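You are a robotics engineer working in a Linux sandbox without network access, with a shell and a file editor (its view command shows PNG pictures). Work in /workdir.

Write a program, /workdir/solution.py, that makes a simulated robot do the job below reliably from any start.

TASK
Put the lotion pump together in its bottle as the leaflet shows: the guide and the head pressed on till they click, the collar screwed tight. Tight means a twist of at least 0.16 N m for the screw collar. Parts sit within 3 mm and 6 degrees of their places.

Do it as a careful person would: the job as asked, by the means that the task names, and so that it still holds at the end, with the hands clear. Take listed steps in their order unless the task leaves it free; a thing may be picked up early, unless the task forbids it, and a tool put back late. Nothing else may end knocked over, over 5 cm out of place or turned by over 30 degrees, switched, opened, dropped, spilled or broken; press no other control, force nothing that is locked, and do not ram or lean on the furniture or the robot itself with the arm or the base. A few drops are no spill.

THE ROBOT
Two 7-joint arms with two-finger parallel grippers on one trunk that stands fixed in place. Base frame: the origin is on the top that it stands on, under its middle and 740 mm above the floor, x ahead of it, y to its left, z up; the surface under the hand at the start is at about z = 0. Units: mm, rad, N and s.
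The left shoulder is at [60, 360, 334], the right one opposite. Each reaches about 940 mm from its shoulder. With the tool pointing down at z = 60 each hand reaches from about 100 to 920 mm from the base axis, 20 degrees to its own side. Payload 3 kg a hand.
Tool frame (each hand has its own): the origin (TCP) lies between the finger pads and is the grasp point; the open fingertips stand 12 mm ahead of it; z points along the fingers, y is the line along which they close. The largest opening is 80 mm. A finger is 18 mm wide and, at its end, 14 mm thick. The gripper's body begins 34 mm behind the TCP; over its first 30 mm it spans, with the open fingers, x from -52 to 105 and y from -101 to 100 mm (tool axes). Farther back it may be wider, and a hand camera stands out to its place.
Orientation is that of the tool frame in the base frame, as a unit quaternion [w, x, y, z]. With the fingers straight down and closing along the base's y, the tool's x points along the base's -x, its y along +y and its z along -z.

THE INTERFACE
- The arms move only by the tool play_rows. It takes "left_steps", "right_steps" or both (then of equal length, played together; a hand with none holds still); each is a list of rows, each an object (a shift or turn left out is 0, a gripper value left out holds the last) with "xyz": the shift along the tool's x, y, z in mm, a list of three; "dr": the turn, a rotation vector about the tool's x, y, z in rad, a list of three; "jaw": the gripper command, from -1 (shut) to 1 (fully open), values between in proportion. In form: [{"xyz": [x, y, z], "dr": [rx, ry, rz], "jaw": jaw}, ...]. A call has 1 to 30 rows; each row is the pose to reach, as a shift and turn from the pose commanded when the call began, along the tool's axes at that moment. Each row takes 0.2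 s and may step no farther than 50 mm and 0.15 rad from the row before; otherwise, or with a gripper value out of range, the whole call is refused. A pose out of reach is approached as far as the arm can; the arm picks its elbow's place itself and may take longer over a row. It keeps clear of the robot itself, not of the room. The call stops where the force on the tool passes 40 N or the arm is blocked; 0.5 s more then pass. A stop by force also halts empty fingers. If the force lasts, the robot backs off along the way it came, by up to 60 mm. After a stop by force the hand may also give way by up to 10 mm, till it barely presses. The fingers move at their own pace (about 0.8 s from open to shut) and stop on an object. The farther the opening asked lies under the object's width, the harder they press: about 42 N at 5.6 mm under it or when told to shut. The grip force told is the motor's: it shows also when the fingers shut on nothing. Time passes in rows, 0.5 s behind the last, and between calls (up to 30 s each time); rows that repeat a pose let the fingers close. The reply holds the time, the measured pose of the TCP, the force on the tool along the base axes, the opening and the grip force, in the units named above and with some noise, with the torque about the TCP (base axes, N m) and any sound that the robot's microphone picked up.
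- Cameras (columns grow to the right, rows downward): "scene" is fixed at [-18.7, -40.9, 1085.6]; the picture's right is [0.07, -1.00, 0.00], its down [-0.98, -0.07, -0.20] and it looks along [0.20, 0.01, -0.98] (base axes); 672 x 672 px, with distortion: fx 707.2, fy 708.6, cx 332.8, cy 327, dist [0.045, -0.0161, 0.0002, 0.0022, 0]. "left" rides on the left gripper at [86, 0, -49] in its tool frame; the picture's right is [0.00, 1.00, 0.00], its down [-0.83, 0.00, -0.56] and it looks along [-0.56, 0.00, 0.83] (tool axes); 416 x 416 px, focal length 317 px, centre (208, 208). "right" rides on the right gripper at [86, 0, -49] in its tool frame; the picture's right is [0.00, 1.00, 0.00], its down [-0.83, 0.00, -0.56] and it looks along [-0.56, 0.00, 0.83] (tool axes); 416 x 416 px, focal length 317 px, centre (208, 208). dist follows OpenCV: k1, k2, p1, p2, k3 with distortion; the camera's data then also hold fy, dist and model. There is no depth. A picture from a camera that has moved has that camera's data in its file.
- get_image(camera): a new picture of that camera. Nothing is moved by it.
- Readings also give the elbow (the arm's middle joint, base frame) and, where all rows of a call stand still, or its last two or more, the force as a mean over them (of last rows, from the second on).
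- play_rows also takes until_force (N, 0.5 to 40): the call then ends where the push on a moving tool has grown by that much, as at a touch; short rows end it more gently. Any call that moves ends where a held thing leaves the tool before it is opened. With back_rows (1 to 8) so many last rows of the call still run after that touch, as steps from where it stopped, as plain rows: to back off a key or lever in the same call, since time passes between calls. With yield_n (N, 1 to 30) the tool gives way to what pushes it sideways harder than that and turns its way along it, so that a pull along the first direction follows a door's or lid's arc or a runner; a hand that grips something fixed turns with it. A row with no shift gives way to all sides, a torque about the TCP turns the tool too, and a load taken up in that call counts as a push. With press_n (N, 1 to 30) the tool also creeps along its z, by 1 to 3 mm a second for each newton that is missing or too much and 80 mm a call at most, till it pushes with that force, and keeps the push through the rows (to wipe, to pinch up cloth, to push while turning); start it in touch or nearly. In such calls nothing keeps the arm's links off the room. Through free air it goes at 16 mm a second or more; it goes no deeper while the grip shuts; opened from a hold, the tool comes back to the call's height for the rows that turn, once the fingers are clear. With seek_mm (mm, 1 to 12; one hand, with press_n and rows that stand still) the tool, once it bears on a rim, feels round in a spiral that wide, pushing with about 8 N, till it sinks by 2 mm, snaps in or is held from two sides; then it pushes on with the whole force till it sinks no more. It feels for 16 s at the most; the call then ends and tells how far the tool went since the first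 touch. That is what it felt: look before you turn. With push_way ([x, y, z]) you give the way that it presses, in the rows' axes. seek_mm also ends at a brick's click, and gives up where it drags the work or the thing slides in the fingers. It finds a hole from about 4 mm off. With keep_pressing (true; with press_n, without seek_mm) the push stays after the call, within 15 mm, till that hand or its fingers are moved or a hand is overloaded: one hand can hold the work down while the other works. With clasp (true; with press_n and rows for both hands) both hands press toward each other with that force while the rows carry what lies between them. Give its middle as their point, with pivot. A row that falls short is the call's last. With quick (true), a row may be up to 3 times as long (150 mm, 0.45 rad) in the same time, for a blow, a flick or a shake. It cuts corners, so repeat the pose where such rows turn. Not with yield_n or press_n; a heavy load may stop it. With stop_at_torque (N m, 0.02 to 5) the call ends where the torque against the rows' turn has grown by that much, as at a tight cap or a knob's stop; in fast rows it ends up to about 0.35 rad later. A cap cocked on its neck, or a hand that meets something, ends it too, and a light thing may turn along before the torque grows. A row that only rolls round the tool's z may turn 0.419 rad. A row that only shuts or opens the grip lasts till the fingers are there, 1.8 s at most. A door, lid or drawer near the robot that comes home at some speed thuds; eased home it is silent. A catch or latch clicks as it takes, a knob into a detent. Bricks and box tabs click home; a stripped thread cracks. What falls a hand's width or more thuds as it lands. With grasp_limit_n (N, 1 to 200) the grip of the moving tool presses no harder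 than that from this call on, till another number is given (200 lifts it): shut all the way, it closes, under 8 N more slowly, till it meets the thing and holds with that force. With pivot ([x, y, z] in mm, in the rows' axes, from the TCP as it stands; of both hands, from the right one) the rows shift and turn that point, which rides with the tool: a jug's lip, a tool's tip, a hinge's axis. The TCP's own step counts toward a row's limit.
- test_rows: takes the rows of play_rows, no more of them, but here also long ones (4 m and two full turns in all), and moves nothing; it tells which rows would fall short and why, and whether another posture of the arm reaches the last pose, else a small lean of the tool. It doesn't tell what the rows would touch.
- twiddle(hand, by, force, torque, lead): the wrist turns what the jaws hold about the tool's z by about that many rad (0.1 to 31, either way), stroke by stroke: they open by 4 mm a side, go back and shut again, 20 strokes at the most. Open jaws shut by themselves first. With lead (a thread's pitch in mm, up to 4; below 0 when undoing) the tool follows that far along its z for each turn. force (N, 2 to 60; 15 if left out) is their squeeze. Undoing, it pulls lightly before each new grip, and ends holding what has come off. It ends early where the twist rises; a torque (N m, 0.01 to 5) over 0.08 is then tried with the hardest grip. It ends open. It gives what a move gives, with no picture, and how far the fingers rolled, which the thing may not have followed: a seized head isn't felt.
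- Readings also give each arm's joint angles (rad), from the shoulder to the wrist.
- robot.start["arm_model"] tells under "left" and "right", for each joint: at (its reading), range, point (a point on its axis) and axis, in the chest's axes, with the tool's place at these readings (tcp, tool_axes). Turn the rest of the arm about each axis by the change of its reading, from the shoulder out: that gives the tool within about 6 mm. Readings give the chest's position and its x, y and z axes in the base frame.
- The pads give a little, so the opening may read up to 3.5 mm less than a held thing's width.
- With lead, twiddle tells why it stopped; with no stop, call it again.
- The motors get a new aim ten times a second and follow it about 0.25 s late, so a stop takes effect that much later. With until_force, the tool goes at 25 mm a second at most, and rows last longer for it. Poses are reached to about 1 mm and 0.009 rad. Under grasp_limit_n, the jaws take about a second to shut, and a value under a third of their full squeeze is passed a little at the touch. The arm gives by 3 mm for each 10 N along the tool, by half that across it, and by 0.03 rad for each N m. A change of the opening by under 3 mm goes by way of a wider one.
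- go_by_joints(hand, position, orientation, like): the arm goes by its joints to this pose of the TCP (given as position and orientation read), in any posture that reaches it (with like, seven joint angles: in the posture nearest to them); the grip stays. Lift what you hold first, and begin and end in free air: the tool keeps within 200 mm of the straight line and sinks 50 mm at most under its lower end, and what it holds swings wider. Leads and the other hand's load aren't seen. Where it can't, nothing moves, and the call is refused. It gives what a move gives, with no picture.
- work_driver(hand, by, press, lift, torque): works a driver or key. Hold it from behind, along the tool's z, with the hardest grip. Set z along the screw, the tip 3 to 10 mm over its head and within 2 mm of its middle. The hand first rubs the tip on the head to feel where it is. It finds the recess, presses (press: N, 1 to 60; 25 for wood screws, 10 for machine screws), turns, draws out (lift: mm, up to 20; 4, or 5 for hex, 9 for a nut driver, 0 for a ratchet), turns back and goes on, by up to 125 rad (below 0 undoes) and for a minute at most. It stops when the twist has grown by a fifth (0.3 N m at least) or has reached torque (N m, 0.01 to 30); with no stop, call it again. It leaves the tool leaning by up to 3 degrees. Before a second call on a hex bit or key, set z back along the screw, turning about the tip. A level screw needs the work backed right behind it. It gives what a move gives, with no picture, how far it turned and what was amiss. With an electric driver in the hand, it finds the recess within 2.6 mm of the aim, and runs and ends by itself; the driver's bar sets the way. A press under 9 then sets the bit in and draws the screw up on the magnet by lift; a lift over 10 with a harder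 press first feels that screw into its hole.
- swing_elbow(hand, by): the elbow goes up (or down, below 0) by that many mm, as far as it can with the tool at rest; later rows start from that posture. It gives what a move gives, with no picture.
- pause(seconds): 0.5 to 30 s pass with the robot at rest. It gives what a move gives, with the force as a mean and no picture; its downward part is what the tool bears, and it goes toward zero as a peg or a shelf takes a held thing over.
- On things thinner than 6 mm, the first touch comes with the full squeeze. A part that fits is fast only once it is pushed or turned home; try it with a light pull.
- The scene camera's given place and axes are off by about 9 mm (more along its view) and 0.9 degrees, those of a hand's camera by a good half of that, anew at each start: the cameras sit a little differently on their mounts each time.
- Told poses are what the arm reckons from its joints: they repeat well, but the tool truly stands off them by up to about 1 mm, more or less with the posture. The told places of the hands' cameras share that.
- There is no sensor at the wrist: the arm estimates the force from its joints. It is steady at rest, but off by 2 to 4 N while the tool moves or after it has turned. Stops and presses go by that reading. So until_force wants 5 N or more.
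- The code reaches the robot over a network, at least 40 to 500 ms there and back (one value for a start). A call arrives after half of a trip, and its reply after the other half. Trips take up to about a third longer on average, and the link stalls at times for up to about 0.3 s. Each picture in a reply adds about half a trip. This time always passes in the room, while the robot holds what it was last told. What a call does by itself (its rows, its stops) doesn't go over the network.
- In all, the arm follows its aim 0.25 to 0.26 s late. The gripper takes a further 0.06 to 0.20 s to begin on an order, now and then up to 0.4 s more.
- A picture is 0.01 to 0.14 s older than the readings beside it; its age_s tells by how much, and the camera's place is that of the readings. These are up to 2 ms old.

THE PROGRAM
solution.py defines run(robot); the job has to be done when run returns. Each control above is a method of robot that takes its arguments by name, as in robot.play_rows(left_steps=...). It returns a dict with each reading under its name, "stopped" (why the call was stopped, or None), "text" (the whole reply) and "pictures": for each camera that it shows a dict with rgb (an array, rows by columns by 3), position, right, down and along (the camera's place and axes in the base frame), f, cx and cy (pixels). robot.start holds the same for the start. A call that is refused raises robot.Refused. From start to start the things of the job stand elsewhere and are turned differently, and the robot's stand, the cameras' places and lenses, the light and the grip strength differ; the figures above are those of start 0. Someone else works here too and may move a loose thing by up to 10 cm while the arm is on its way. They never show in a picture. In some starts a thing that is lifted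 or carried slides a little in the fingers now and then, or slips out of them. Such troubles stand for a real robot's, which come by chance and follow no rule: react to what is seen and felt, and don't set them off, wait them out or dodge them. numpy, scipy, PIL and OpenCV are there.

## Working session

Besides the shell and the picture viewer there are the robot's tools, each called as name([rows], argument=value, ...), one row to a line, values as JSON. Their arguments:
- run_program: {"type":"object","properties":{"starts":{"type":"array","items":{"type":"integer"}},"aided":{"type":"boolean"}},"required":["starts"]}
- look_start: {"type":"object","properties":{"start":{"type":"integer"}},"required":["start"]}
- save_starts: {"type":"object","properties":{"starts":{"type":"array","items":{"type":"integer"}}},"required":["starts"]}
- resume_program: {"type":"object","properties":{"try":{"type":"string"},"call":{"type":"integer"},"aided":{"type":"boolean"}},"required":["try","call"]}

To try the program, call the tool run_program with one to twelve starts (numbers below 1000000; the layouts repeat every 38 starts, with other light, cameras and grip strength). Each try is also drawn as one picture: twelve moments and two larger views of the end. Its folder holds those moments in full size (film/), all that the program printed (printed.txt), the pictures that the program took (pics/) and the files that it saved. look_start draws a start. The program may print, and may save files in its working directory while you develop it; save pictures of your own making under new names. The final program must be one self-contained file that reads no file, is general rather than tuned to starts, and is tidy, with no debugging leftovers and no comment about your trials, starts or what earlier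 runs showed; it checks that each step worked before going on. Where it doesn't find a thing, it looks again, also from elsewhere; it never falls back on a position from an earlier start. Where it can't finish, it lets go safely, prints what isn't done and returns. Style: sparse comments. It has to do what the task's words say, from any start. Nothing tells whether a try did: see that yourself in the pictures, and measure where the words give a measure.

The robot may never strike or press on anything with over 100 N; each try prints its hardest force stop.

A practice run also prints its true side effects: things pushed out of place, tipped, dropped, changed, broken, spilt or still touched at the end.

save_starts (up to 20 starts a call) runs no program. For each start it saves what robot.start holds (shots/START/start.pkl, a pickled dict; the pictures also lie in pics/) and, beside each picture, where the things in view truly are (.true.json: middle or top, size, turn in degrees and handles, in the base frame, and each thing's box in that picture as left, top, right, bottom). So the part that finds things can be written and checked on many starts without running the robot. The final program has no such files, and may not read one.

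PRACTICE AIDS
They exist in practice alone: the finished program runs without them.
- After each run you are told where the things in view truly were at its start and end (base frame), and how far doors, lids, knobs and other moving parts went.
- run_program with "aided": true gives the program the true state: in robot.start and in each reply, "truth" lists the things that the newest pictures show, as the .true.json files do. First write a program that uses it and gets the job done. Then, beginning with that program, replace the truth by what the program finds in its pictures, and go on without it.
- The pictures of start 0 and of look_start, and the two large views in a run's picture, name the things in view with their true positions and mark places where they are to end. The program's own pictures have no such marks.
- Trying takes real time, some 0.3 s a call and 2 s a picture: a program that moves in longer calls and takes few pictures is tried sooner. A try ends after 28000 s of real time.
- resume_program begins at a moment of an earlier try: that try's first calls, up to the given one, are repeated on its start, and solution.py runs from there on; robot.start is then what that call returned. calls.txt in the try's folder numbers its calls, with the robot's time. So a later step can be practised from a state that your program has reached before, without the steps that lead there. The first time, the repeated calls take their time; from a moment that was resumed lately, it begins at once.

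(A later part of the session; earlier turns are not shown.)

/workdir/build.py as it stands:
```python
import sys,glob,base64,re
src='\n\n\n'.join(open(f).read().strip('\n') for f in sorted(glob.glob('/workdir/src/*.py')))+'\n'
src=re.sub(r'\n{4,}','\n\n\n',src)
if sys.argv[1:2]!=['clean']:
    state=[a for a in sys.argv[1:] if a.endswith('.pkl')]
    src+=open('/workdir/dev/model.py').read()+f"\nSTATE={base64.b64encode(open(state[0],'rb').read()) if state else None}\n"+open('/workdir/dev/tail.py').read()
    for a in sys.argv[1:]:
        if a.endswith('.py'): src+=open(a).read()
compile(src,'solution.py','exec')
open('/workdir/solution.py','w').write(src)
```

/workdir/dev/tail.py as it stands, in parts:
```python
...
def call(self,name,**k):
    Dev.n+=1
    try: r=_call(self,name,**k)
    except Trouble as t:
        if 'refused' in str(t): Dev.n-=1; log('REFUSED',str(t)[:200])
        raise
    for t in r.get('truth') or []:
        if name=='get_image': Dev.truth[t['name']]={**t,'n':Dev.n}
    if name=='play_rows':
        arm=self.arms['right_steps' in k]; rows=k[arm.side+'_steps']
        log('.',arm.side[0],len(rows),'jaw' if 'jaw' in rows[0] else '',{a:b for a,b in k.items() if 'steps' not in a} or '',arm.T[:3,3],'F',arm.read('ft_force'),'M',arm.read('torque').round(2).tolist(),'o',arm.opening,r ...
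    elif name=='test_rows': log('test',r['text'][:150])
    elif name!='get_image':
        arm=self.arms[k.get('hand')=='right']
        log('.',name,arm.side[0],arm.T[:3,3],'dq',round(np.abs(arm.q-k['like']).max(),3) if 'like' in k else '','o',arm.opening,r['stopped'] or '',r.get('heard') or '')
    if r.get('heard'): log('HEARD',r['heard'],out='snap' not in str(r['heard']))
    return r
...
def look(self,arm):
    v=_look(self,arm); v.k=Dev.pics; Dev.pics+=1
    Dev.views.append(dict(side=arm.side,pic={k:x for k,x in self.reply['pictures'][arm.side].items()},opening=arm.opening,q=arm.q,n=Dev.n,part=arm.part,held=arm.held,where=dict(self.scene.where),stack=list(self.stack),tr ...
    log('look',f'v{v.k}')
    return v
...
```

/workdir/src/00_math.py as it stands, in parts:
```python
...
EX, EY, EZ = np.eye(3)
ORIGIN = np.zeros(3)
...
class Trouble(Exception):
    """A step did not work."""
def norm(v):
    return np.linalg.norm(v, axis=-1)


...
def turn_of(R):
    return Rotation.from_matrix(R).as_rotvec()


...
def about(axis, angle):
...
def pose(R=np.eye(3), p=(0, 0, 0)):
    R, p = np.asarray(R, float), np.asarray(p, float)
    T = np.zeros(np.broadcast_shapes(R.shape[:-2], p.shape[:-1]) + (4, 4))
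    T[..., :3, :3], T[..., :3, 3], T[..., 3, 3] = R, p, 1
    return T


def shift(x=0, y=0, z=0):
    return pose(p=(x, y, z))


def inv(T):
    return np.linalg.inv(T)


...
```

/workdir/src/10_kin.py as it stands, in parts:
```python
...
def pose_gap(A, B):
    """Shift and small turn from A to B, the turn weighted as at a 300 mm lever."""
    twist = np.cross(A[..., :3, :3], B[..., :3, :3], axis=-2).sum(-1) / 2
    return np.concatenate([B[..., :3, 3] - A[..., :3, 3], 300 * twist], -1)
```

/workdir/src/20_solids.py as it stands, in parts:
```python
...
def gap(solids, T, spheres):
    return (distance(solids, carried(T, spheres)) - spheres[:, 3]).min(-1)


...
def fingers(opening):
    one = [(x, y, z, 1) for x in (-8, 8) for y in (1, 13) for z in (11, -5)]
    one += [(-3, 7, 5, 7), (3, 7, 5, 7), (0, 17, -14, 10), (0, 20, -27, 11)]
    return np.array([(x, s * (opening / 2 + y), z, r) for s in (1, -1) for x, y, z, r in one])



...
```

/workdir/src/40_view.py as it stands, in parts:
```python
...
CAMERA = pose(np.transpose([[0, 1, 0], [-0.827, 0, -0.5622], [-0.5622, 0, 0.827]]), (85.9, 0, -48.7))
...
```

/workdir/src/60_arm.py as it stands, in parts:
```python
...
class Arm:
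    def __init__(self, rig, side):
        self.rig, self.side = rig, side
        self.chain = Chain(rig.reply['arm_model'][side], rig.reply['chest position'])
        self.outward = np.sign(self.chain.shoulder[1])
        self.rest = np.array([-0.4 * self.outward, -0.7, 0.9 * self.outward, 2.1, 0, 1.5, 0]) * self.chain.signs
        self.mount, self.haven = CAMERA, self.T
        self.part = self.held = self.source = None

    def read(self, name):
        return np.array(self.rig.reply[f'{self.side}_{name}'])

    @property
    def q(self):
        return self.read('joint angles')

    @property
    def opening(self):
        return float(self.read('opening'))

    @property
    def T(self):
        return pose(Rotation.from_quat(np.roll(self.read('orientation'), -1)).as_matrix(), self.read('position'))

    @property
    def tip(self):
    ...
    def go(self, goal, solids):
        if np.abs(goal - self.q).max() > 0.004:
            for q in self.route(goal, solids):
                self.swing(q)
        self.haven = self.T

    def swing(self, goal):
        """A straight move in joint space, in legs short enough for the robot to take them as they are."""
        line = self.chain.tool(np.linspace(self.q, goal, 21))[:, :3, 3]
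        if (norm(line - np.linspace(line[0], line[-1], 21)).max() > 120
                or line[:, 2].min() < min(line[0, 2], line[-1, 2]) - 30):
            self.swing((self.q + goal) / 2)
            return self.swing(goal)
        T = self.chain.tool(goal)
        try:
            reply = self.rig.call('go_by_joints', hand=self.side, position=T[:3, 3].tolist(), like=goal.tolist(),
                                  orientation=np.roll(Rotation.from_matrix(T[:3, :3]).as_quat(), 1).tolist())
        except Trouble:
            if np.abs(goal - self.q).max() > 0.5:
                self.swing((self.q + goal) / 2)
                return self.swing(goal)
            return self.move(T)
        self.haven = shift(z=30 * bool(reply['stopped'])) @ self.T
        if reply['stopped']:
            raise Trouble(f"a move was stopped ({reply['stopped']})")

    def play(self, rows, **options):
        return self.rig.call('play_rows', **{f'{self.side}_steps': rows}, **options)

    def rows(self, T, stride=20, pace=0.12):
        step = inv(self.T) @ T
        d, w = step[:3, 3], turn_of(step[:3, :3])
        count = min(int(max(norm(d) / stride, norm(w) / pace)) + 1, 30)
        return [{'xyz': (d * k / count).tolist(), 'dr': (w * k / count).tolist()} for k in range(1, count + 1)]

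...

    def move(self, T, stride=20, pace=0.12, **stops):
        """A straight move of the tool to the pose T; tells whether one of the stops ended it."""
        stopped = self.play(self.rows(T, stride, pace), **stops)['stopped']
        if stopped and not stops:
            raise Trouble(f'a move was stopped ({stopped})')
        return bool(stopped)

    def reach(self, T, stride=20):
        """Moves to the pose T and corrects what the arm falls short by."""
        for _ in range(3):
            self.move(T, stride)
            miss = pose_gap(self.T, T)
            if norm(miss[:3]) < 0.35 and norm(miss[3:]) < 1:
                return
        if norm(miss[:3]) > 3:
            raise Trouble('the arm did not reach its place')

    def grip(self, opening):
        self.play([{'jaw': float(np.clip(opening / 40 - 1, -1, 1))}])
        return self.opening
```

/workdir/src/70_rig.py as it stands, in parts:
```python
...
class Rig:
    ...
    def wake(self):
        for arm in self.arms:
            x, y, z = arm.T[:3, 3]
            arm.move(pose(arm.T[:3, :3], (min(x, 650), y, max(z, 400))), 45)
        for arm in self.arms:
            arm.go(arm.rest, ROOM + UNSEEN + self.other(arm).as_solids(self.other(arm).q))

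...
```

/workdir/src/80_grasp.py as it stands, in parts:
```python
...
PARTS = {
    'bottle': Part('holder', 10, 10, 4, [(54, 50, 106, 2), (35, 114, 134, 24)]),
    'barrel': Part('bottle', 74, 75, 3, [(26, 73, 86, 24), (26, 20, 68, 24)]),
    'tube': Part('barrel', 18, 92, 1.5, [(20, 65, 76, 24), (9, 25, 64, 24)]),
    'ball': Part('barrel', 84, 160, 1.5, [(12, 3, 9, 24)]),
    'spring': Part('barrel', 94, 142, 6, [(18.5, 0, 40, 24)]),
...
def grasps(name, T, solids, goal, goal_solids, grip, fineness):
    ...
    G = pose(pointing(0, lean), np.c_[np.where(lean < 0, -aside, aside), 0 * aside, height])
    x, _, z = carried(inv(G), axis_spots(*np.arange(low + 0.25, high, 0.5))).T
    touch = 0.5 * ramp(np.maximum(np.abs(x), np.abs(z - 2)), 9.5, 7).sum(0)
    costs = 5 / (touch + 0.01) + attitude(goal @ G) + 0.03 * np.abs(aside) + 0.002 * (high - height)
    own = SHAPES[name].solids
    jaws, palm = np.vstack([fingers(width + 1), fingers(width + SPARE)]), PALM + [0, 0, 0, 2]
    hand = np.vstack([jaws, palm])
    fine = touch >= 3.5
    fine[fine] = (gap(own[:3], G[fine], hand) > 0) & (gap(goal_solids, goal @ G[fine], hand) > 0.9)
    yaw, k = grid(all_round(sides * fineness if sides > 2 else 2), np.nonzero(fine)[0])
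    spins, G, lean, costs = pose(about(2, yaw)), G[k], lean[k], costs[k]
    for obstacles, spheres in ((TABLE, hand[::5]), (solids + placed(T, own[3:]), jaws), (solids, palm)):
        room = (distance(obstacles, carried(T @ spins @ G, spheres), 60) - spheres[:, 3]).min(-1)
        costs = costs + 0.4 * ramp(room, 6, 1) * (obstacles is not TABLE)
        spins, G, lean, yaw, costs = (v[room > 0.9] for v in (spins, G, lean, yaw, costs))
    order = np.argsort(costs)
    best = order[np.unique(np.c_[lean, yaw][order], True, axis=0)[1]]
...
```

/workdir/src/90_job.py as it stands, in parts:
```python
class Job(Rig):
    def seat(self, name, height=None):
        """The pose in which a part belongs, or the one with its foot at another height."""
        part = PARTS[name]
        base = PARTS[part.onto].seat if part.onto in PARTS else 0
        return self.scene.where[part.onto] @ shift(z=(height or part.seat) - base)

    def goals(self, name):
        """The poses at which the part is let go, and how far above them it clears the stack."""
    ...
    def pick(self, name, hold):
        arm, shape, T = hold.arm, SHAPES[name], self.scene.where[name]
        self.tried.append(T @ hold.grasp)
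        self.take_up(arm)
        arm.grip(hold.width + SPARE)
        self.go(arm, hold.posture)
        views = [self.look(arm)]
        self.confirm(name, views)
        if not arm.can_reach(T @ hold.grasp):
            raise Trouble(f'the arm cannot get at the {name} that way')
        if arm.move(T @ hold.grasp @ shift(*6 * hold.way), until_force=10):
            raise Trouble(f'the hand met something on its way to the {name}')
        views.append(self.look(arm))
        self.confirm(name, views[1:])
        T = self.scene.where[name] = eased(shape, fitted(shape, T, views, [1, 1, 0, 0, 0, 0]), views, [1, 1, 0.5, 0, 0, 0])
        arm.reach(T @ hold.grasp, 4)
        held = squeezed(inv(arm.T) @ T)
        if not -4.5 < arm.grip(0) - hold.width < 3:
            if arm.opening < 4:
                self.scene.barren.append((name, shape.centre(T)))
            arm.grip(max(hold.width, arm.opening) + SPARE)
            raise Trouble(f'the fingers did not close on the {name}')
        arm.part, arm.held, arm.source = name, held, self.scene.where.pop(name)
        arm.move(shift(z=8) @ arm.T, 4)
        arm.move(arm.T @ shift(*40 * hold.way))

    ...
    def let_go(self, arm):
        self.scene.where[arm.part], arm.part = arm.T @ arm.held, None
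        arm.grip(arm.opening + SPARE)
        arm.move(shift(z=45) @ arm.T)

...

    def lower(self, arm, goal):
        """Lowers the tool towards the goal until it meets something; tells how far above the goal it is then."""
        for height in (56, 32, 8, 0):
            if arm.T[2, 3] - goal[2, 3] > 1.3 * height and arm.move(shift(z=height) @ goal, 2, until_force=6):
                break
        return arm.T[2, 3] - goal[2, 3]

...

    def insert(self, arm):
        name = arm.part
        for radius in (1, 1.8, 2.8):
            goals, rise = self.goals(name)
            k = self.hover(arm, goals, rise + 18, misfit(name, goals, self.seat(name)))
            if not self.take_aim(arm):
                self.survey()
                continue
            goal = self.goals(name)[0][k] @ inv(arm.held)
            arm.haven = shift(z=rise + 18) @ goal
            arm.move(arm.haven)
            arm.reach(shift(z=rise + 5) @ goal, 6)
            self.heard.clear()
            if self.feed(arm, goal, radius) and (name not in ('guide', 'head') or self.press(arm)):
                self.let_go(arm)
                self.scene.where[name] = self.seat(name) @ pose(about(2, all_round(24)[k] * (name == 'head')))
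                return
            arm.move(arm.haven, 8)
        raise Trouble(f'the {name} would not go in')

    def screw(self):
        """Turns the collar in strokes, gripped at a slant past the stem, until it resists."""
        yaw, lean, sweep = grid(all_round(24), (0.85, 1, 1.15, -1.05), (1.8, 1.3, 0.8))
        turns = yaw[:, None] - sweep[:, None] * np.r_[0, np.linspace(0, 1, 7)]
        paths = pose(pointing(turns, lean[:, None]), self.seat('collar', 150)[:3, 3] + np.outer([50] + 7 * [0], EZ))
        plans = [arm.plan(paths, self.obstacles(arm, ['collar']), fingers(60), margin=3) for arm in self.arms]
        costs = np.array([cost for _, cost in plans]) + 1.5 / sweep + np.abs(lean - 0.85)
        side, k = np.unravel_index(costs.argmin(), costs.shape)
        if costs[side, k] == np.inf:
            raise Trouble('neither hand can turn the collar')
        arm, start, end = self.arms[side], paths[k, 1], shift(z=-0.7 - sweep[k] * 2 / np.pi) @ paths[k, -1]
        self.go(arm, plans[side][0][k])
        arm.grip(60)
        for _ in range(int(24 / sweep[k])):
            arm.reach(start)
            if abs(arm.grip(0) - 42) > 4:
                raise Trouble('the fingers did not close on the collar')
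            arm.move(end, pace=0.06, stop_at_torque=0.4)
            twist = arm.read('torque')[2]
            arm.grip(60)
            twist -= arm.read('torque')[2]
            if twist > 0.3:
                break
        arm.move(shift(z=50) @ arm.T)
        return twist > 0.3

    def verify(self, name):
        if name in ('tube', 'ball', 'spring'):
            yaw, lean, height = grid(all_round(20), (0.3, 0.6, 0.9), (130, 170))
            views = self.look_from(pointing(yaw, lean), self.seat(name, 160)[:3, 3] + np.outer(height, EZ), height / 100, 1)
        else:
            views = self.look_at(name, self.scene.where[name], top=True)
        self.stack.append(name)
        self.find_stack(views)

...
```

View /workdir/view/a.png

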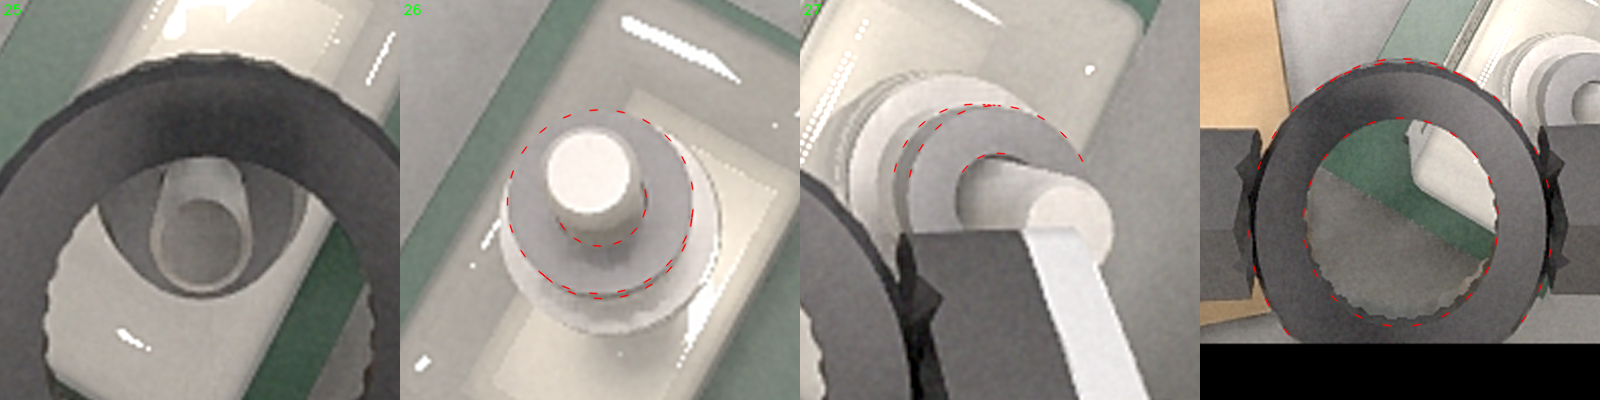

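```bash
cd /workdir && cat > dev/ed.py <<'EOF'
class F:
    def __init__(s,n):
        import glob; s.p=(glob.glob(f'/workdir/src/{n}*.py') or [n])[0]; s.s=open(s.p).read()
    def __enter__(s): return s
    def __exit__(s,t,*a):
        if t is None: open(s.p,'w').write(s.s)
    def rep(s,a,b,new):
        i=s.s.index(a); j=s.s.index(b,i+1) if b else len(s.s); s.s=s.s[:i]+new+s.s[j:]
    def sub(s,a,b):
        assert a in s.s,a
        s.s=s.s.replace(a,b)
EOF
python3 - <<'EOF'
exec(open('dev/ed.py').read())
with F('20') as f:
    f.sub("for y in (1, 13) for z in (11, -5)]","for y in (1, 13) for z in (11, -5)] + [(0, 1, 11, 1), (-8, 1, 3, 1), (8, 1, 3, 1)]")
with F('80') as f:
    f.sub("(gap(goal_solids, goal @ G[fine], hand) > 0.9)","(gap(goal_solids, goal @ G[fine], np.vstack([hand, fingers(width - 6)])) > 0.9)")
with F('60') as f:
    f.sub("self.mount, self.haven = CAMERA, self.T","self.mount, self.aim, self.haven = CAMERA, self.T, self.T")
    f.sub("""        self.haven = shift(z=30 * bool(reply['stopped'])) @ self.T
        if reply['stopped']:
""","""        self.aim = self.haven = T
        if reply['stopped']:
            self.aim, self.haven = self.T, shift(z=30) @ self.T
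""")
    f.sub("        self.haven = self.T\n\n    def swing","        self.haven = self.aim\n\n    def swing")
    f.sub("step = inv(self.T) @ T","step = inv(self.aim) @ T")
    f.rep("    def move(self, T","    def grip(",'''    def move(self, T, stride=20, pace=0.12, **stops):
        """A straight move of the tool to the pose T; tells whether one of the stops ended it."""
        reply = self.play(self.rows(T, stride, pace), **stops)
        miss, short = self.T[:3, 3] - T[:3, 3], 'out of reach' in reply['text']
        self.aim = self.T if reply['stopped'] or short else shift(*miss[:2] / 4) @ T
        if reply['stopped'] and not stops or short and norm(pose_gap(self.T, T)) > 2:
            raise Trouble(f"a move fell short ({reply['stopped'] or 'out of reach'})")
        return bool(reply['stopped'])

    def lift(self, height, stride=20):
        self.move(shift(z=height) @ self.aim, stride)

''')
with F('90') as f:
    f.sub("arm.reach(","arm.move(")
    f.sub("arm.move(shift(z=8) @ arm.T, 4)","arm.lift(8, 4)")
    f.sub("arm.move(arm.T @ shift(*40 * hold.way))","arm.move(arm.aim @ shift(*40 * hold.way))")
    f.sub("arm.move(shift(z=45) @ arm.T)","arm.lift(45)")
    f.rep("    def lower(","    def insert(",'''    def sight(self, arm):
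        """The level shift that would centre the held part on its target, from a picture taken just above it."""
        view, onto, level = self.look(arm), PARTS[arm.part].onto, [1, 1, 0, 0, 0, 0]
        return ORIGIN

    def feed(self, arm, goal):
        """Lowers the held part into place, trying round about wherever it stops on a rim."""
        offset, ledge = ORIGIN, np.inf
        while arm.move(shift(*offset) @ goal, 1.6, until_force=6):
            left = arm.T[2, 3] - goal[2, 3]
            if left < PARTS[arm.part].slack:
                break
            if left < ledge - 3:
                ledge, others = left, [offset + about(2, 2.4 * k) @ EX * 0.65 * k ** 0.5 for k in range(1, 13)]
            if not others:
                return False
            self.sight(arm)
            offset = others.pop(0)
            arm.lift(3)
            arm.move(shift(*offset + (left + 4) * EZ) @ goal)
        return True

    def press(self, arm):
        """Pushes down in small steps until the part has snapped on and bears, then eases off."""
        free = arm.read('ft_force')[2]
        for _ in range(14):
            if arm.read('ft_force')[2] - free > (9 if 'snap' in self.heard else 22):
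                break
            arm.lift(-1.3)
        arm.lift(arm.T[2, 3] - arm.aim[2, 3] - 0.7)
        return self.heard[-1:] == ['snap']

''')
    f.sub("for radius in (1, 1.8, 2.8):","for _ in range(3):")
    f.sub("self.feed(arm, goal, radius)","self.feed(arm, goal)")
    f.sub("            arm.move(shift(z=rise + 5) @ goal, 6)\n","            arm.move(shift(z=min(rise + 5, 48)) @ goal, 2.5, until_force=6)\n")
    f.rep("        arm, start, end = self.arms[side]","    def verify(",'''        arm, start, stalls = self.arms[side], paths[k, 1], 0
        self.go(arm, plans[side][0][k])
        arm.grip(60)
        for _ in range(int(24 / sweep[k])):
            arm.move(start, pace=0.145)
            if abs(arm.grip(0) - 42) > 4:
                arm.grip(60)
                raise Trouble('the fingers did not close on the collar')
            stopped = arm.move(screwed(start, sweep[k]), pace=0.14 if self.turned + sweep[k] < 11.5 else 0.06, stop_at_torque=0.4)
            self.turned += norm(turn_of(start[:3, :3].T @ arm.T[:3, :3]))
            if stopped and self.tighten(arm):
                arm.lift(50)
                return
            arm.grip(60)
        raise Trouble('the collar did not come tight')

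    def tighten(self, arm):
        """Turns on in tiny steps and lets go; tells whether the collar bore the twist."""
        twists = [arm.twist]
        while len(twists) < 7 and twists[-1] < twists[0] + 0.45:
            arm.move(screwed(arm.aim, 0.02))
            twists.append(arm.twist)
        arm.grip(60)
        self.note = np.array(twists) - arm.twist
        return twists[-1] - arm.twist > 0.25

''')
    f.sub("class Job(Rig):",'''def screwed(T, angle):
    """The pose T turned clockwise about the vertical through it, following a thread of 4 mm pitch."""
    return pose(about(2, -angle) @ T[:3, :3], T[:3, 3] - 2 * angle / np.pi * EZ)


class Job(Rig):''')
with F('60') as f:
    f.sub("""    @property
    def T(self):""","""    @property
    def twist(self):
        return self.read('torque')[2]

    @property
    def T(self):""")
with F('dev/tail.py') as f:
    f.sub("r['stopped'] or '',r.get('heard') or '','SHORT","(r['stopped'] or '').replace('stopped in ','STOP ').replace(': the force on the tool changed by as much',' F')[:45],r.get('heard') or '','SHORT")
EOF
python3 build.py
```

```text
(no output)
```

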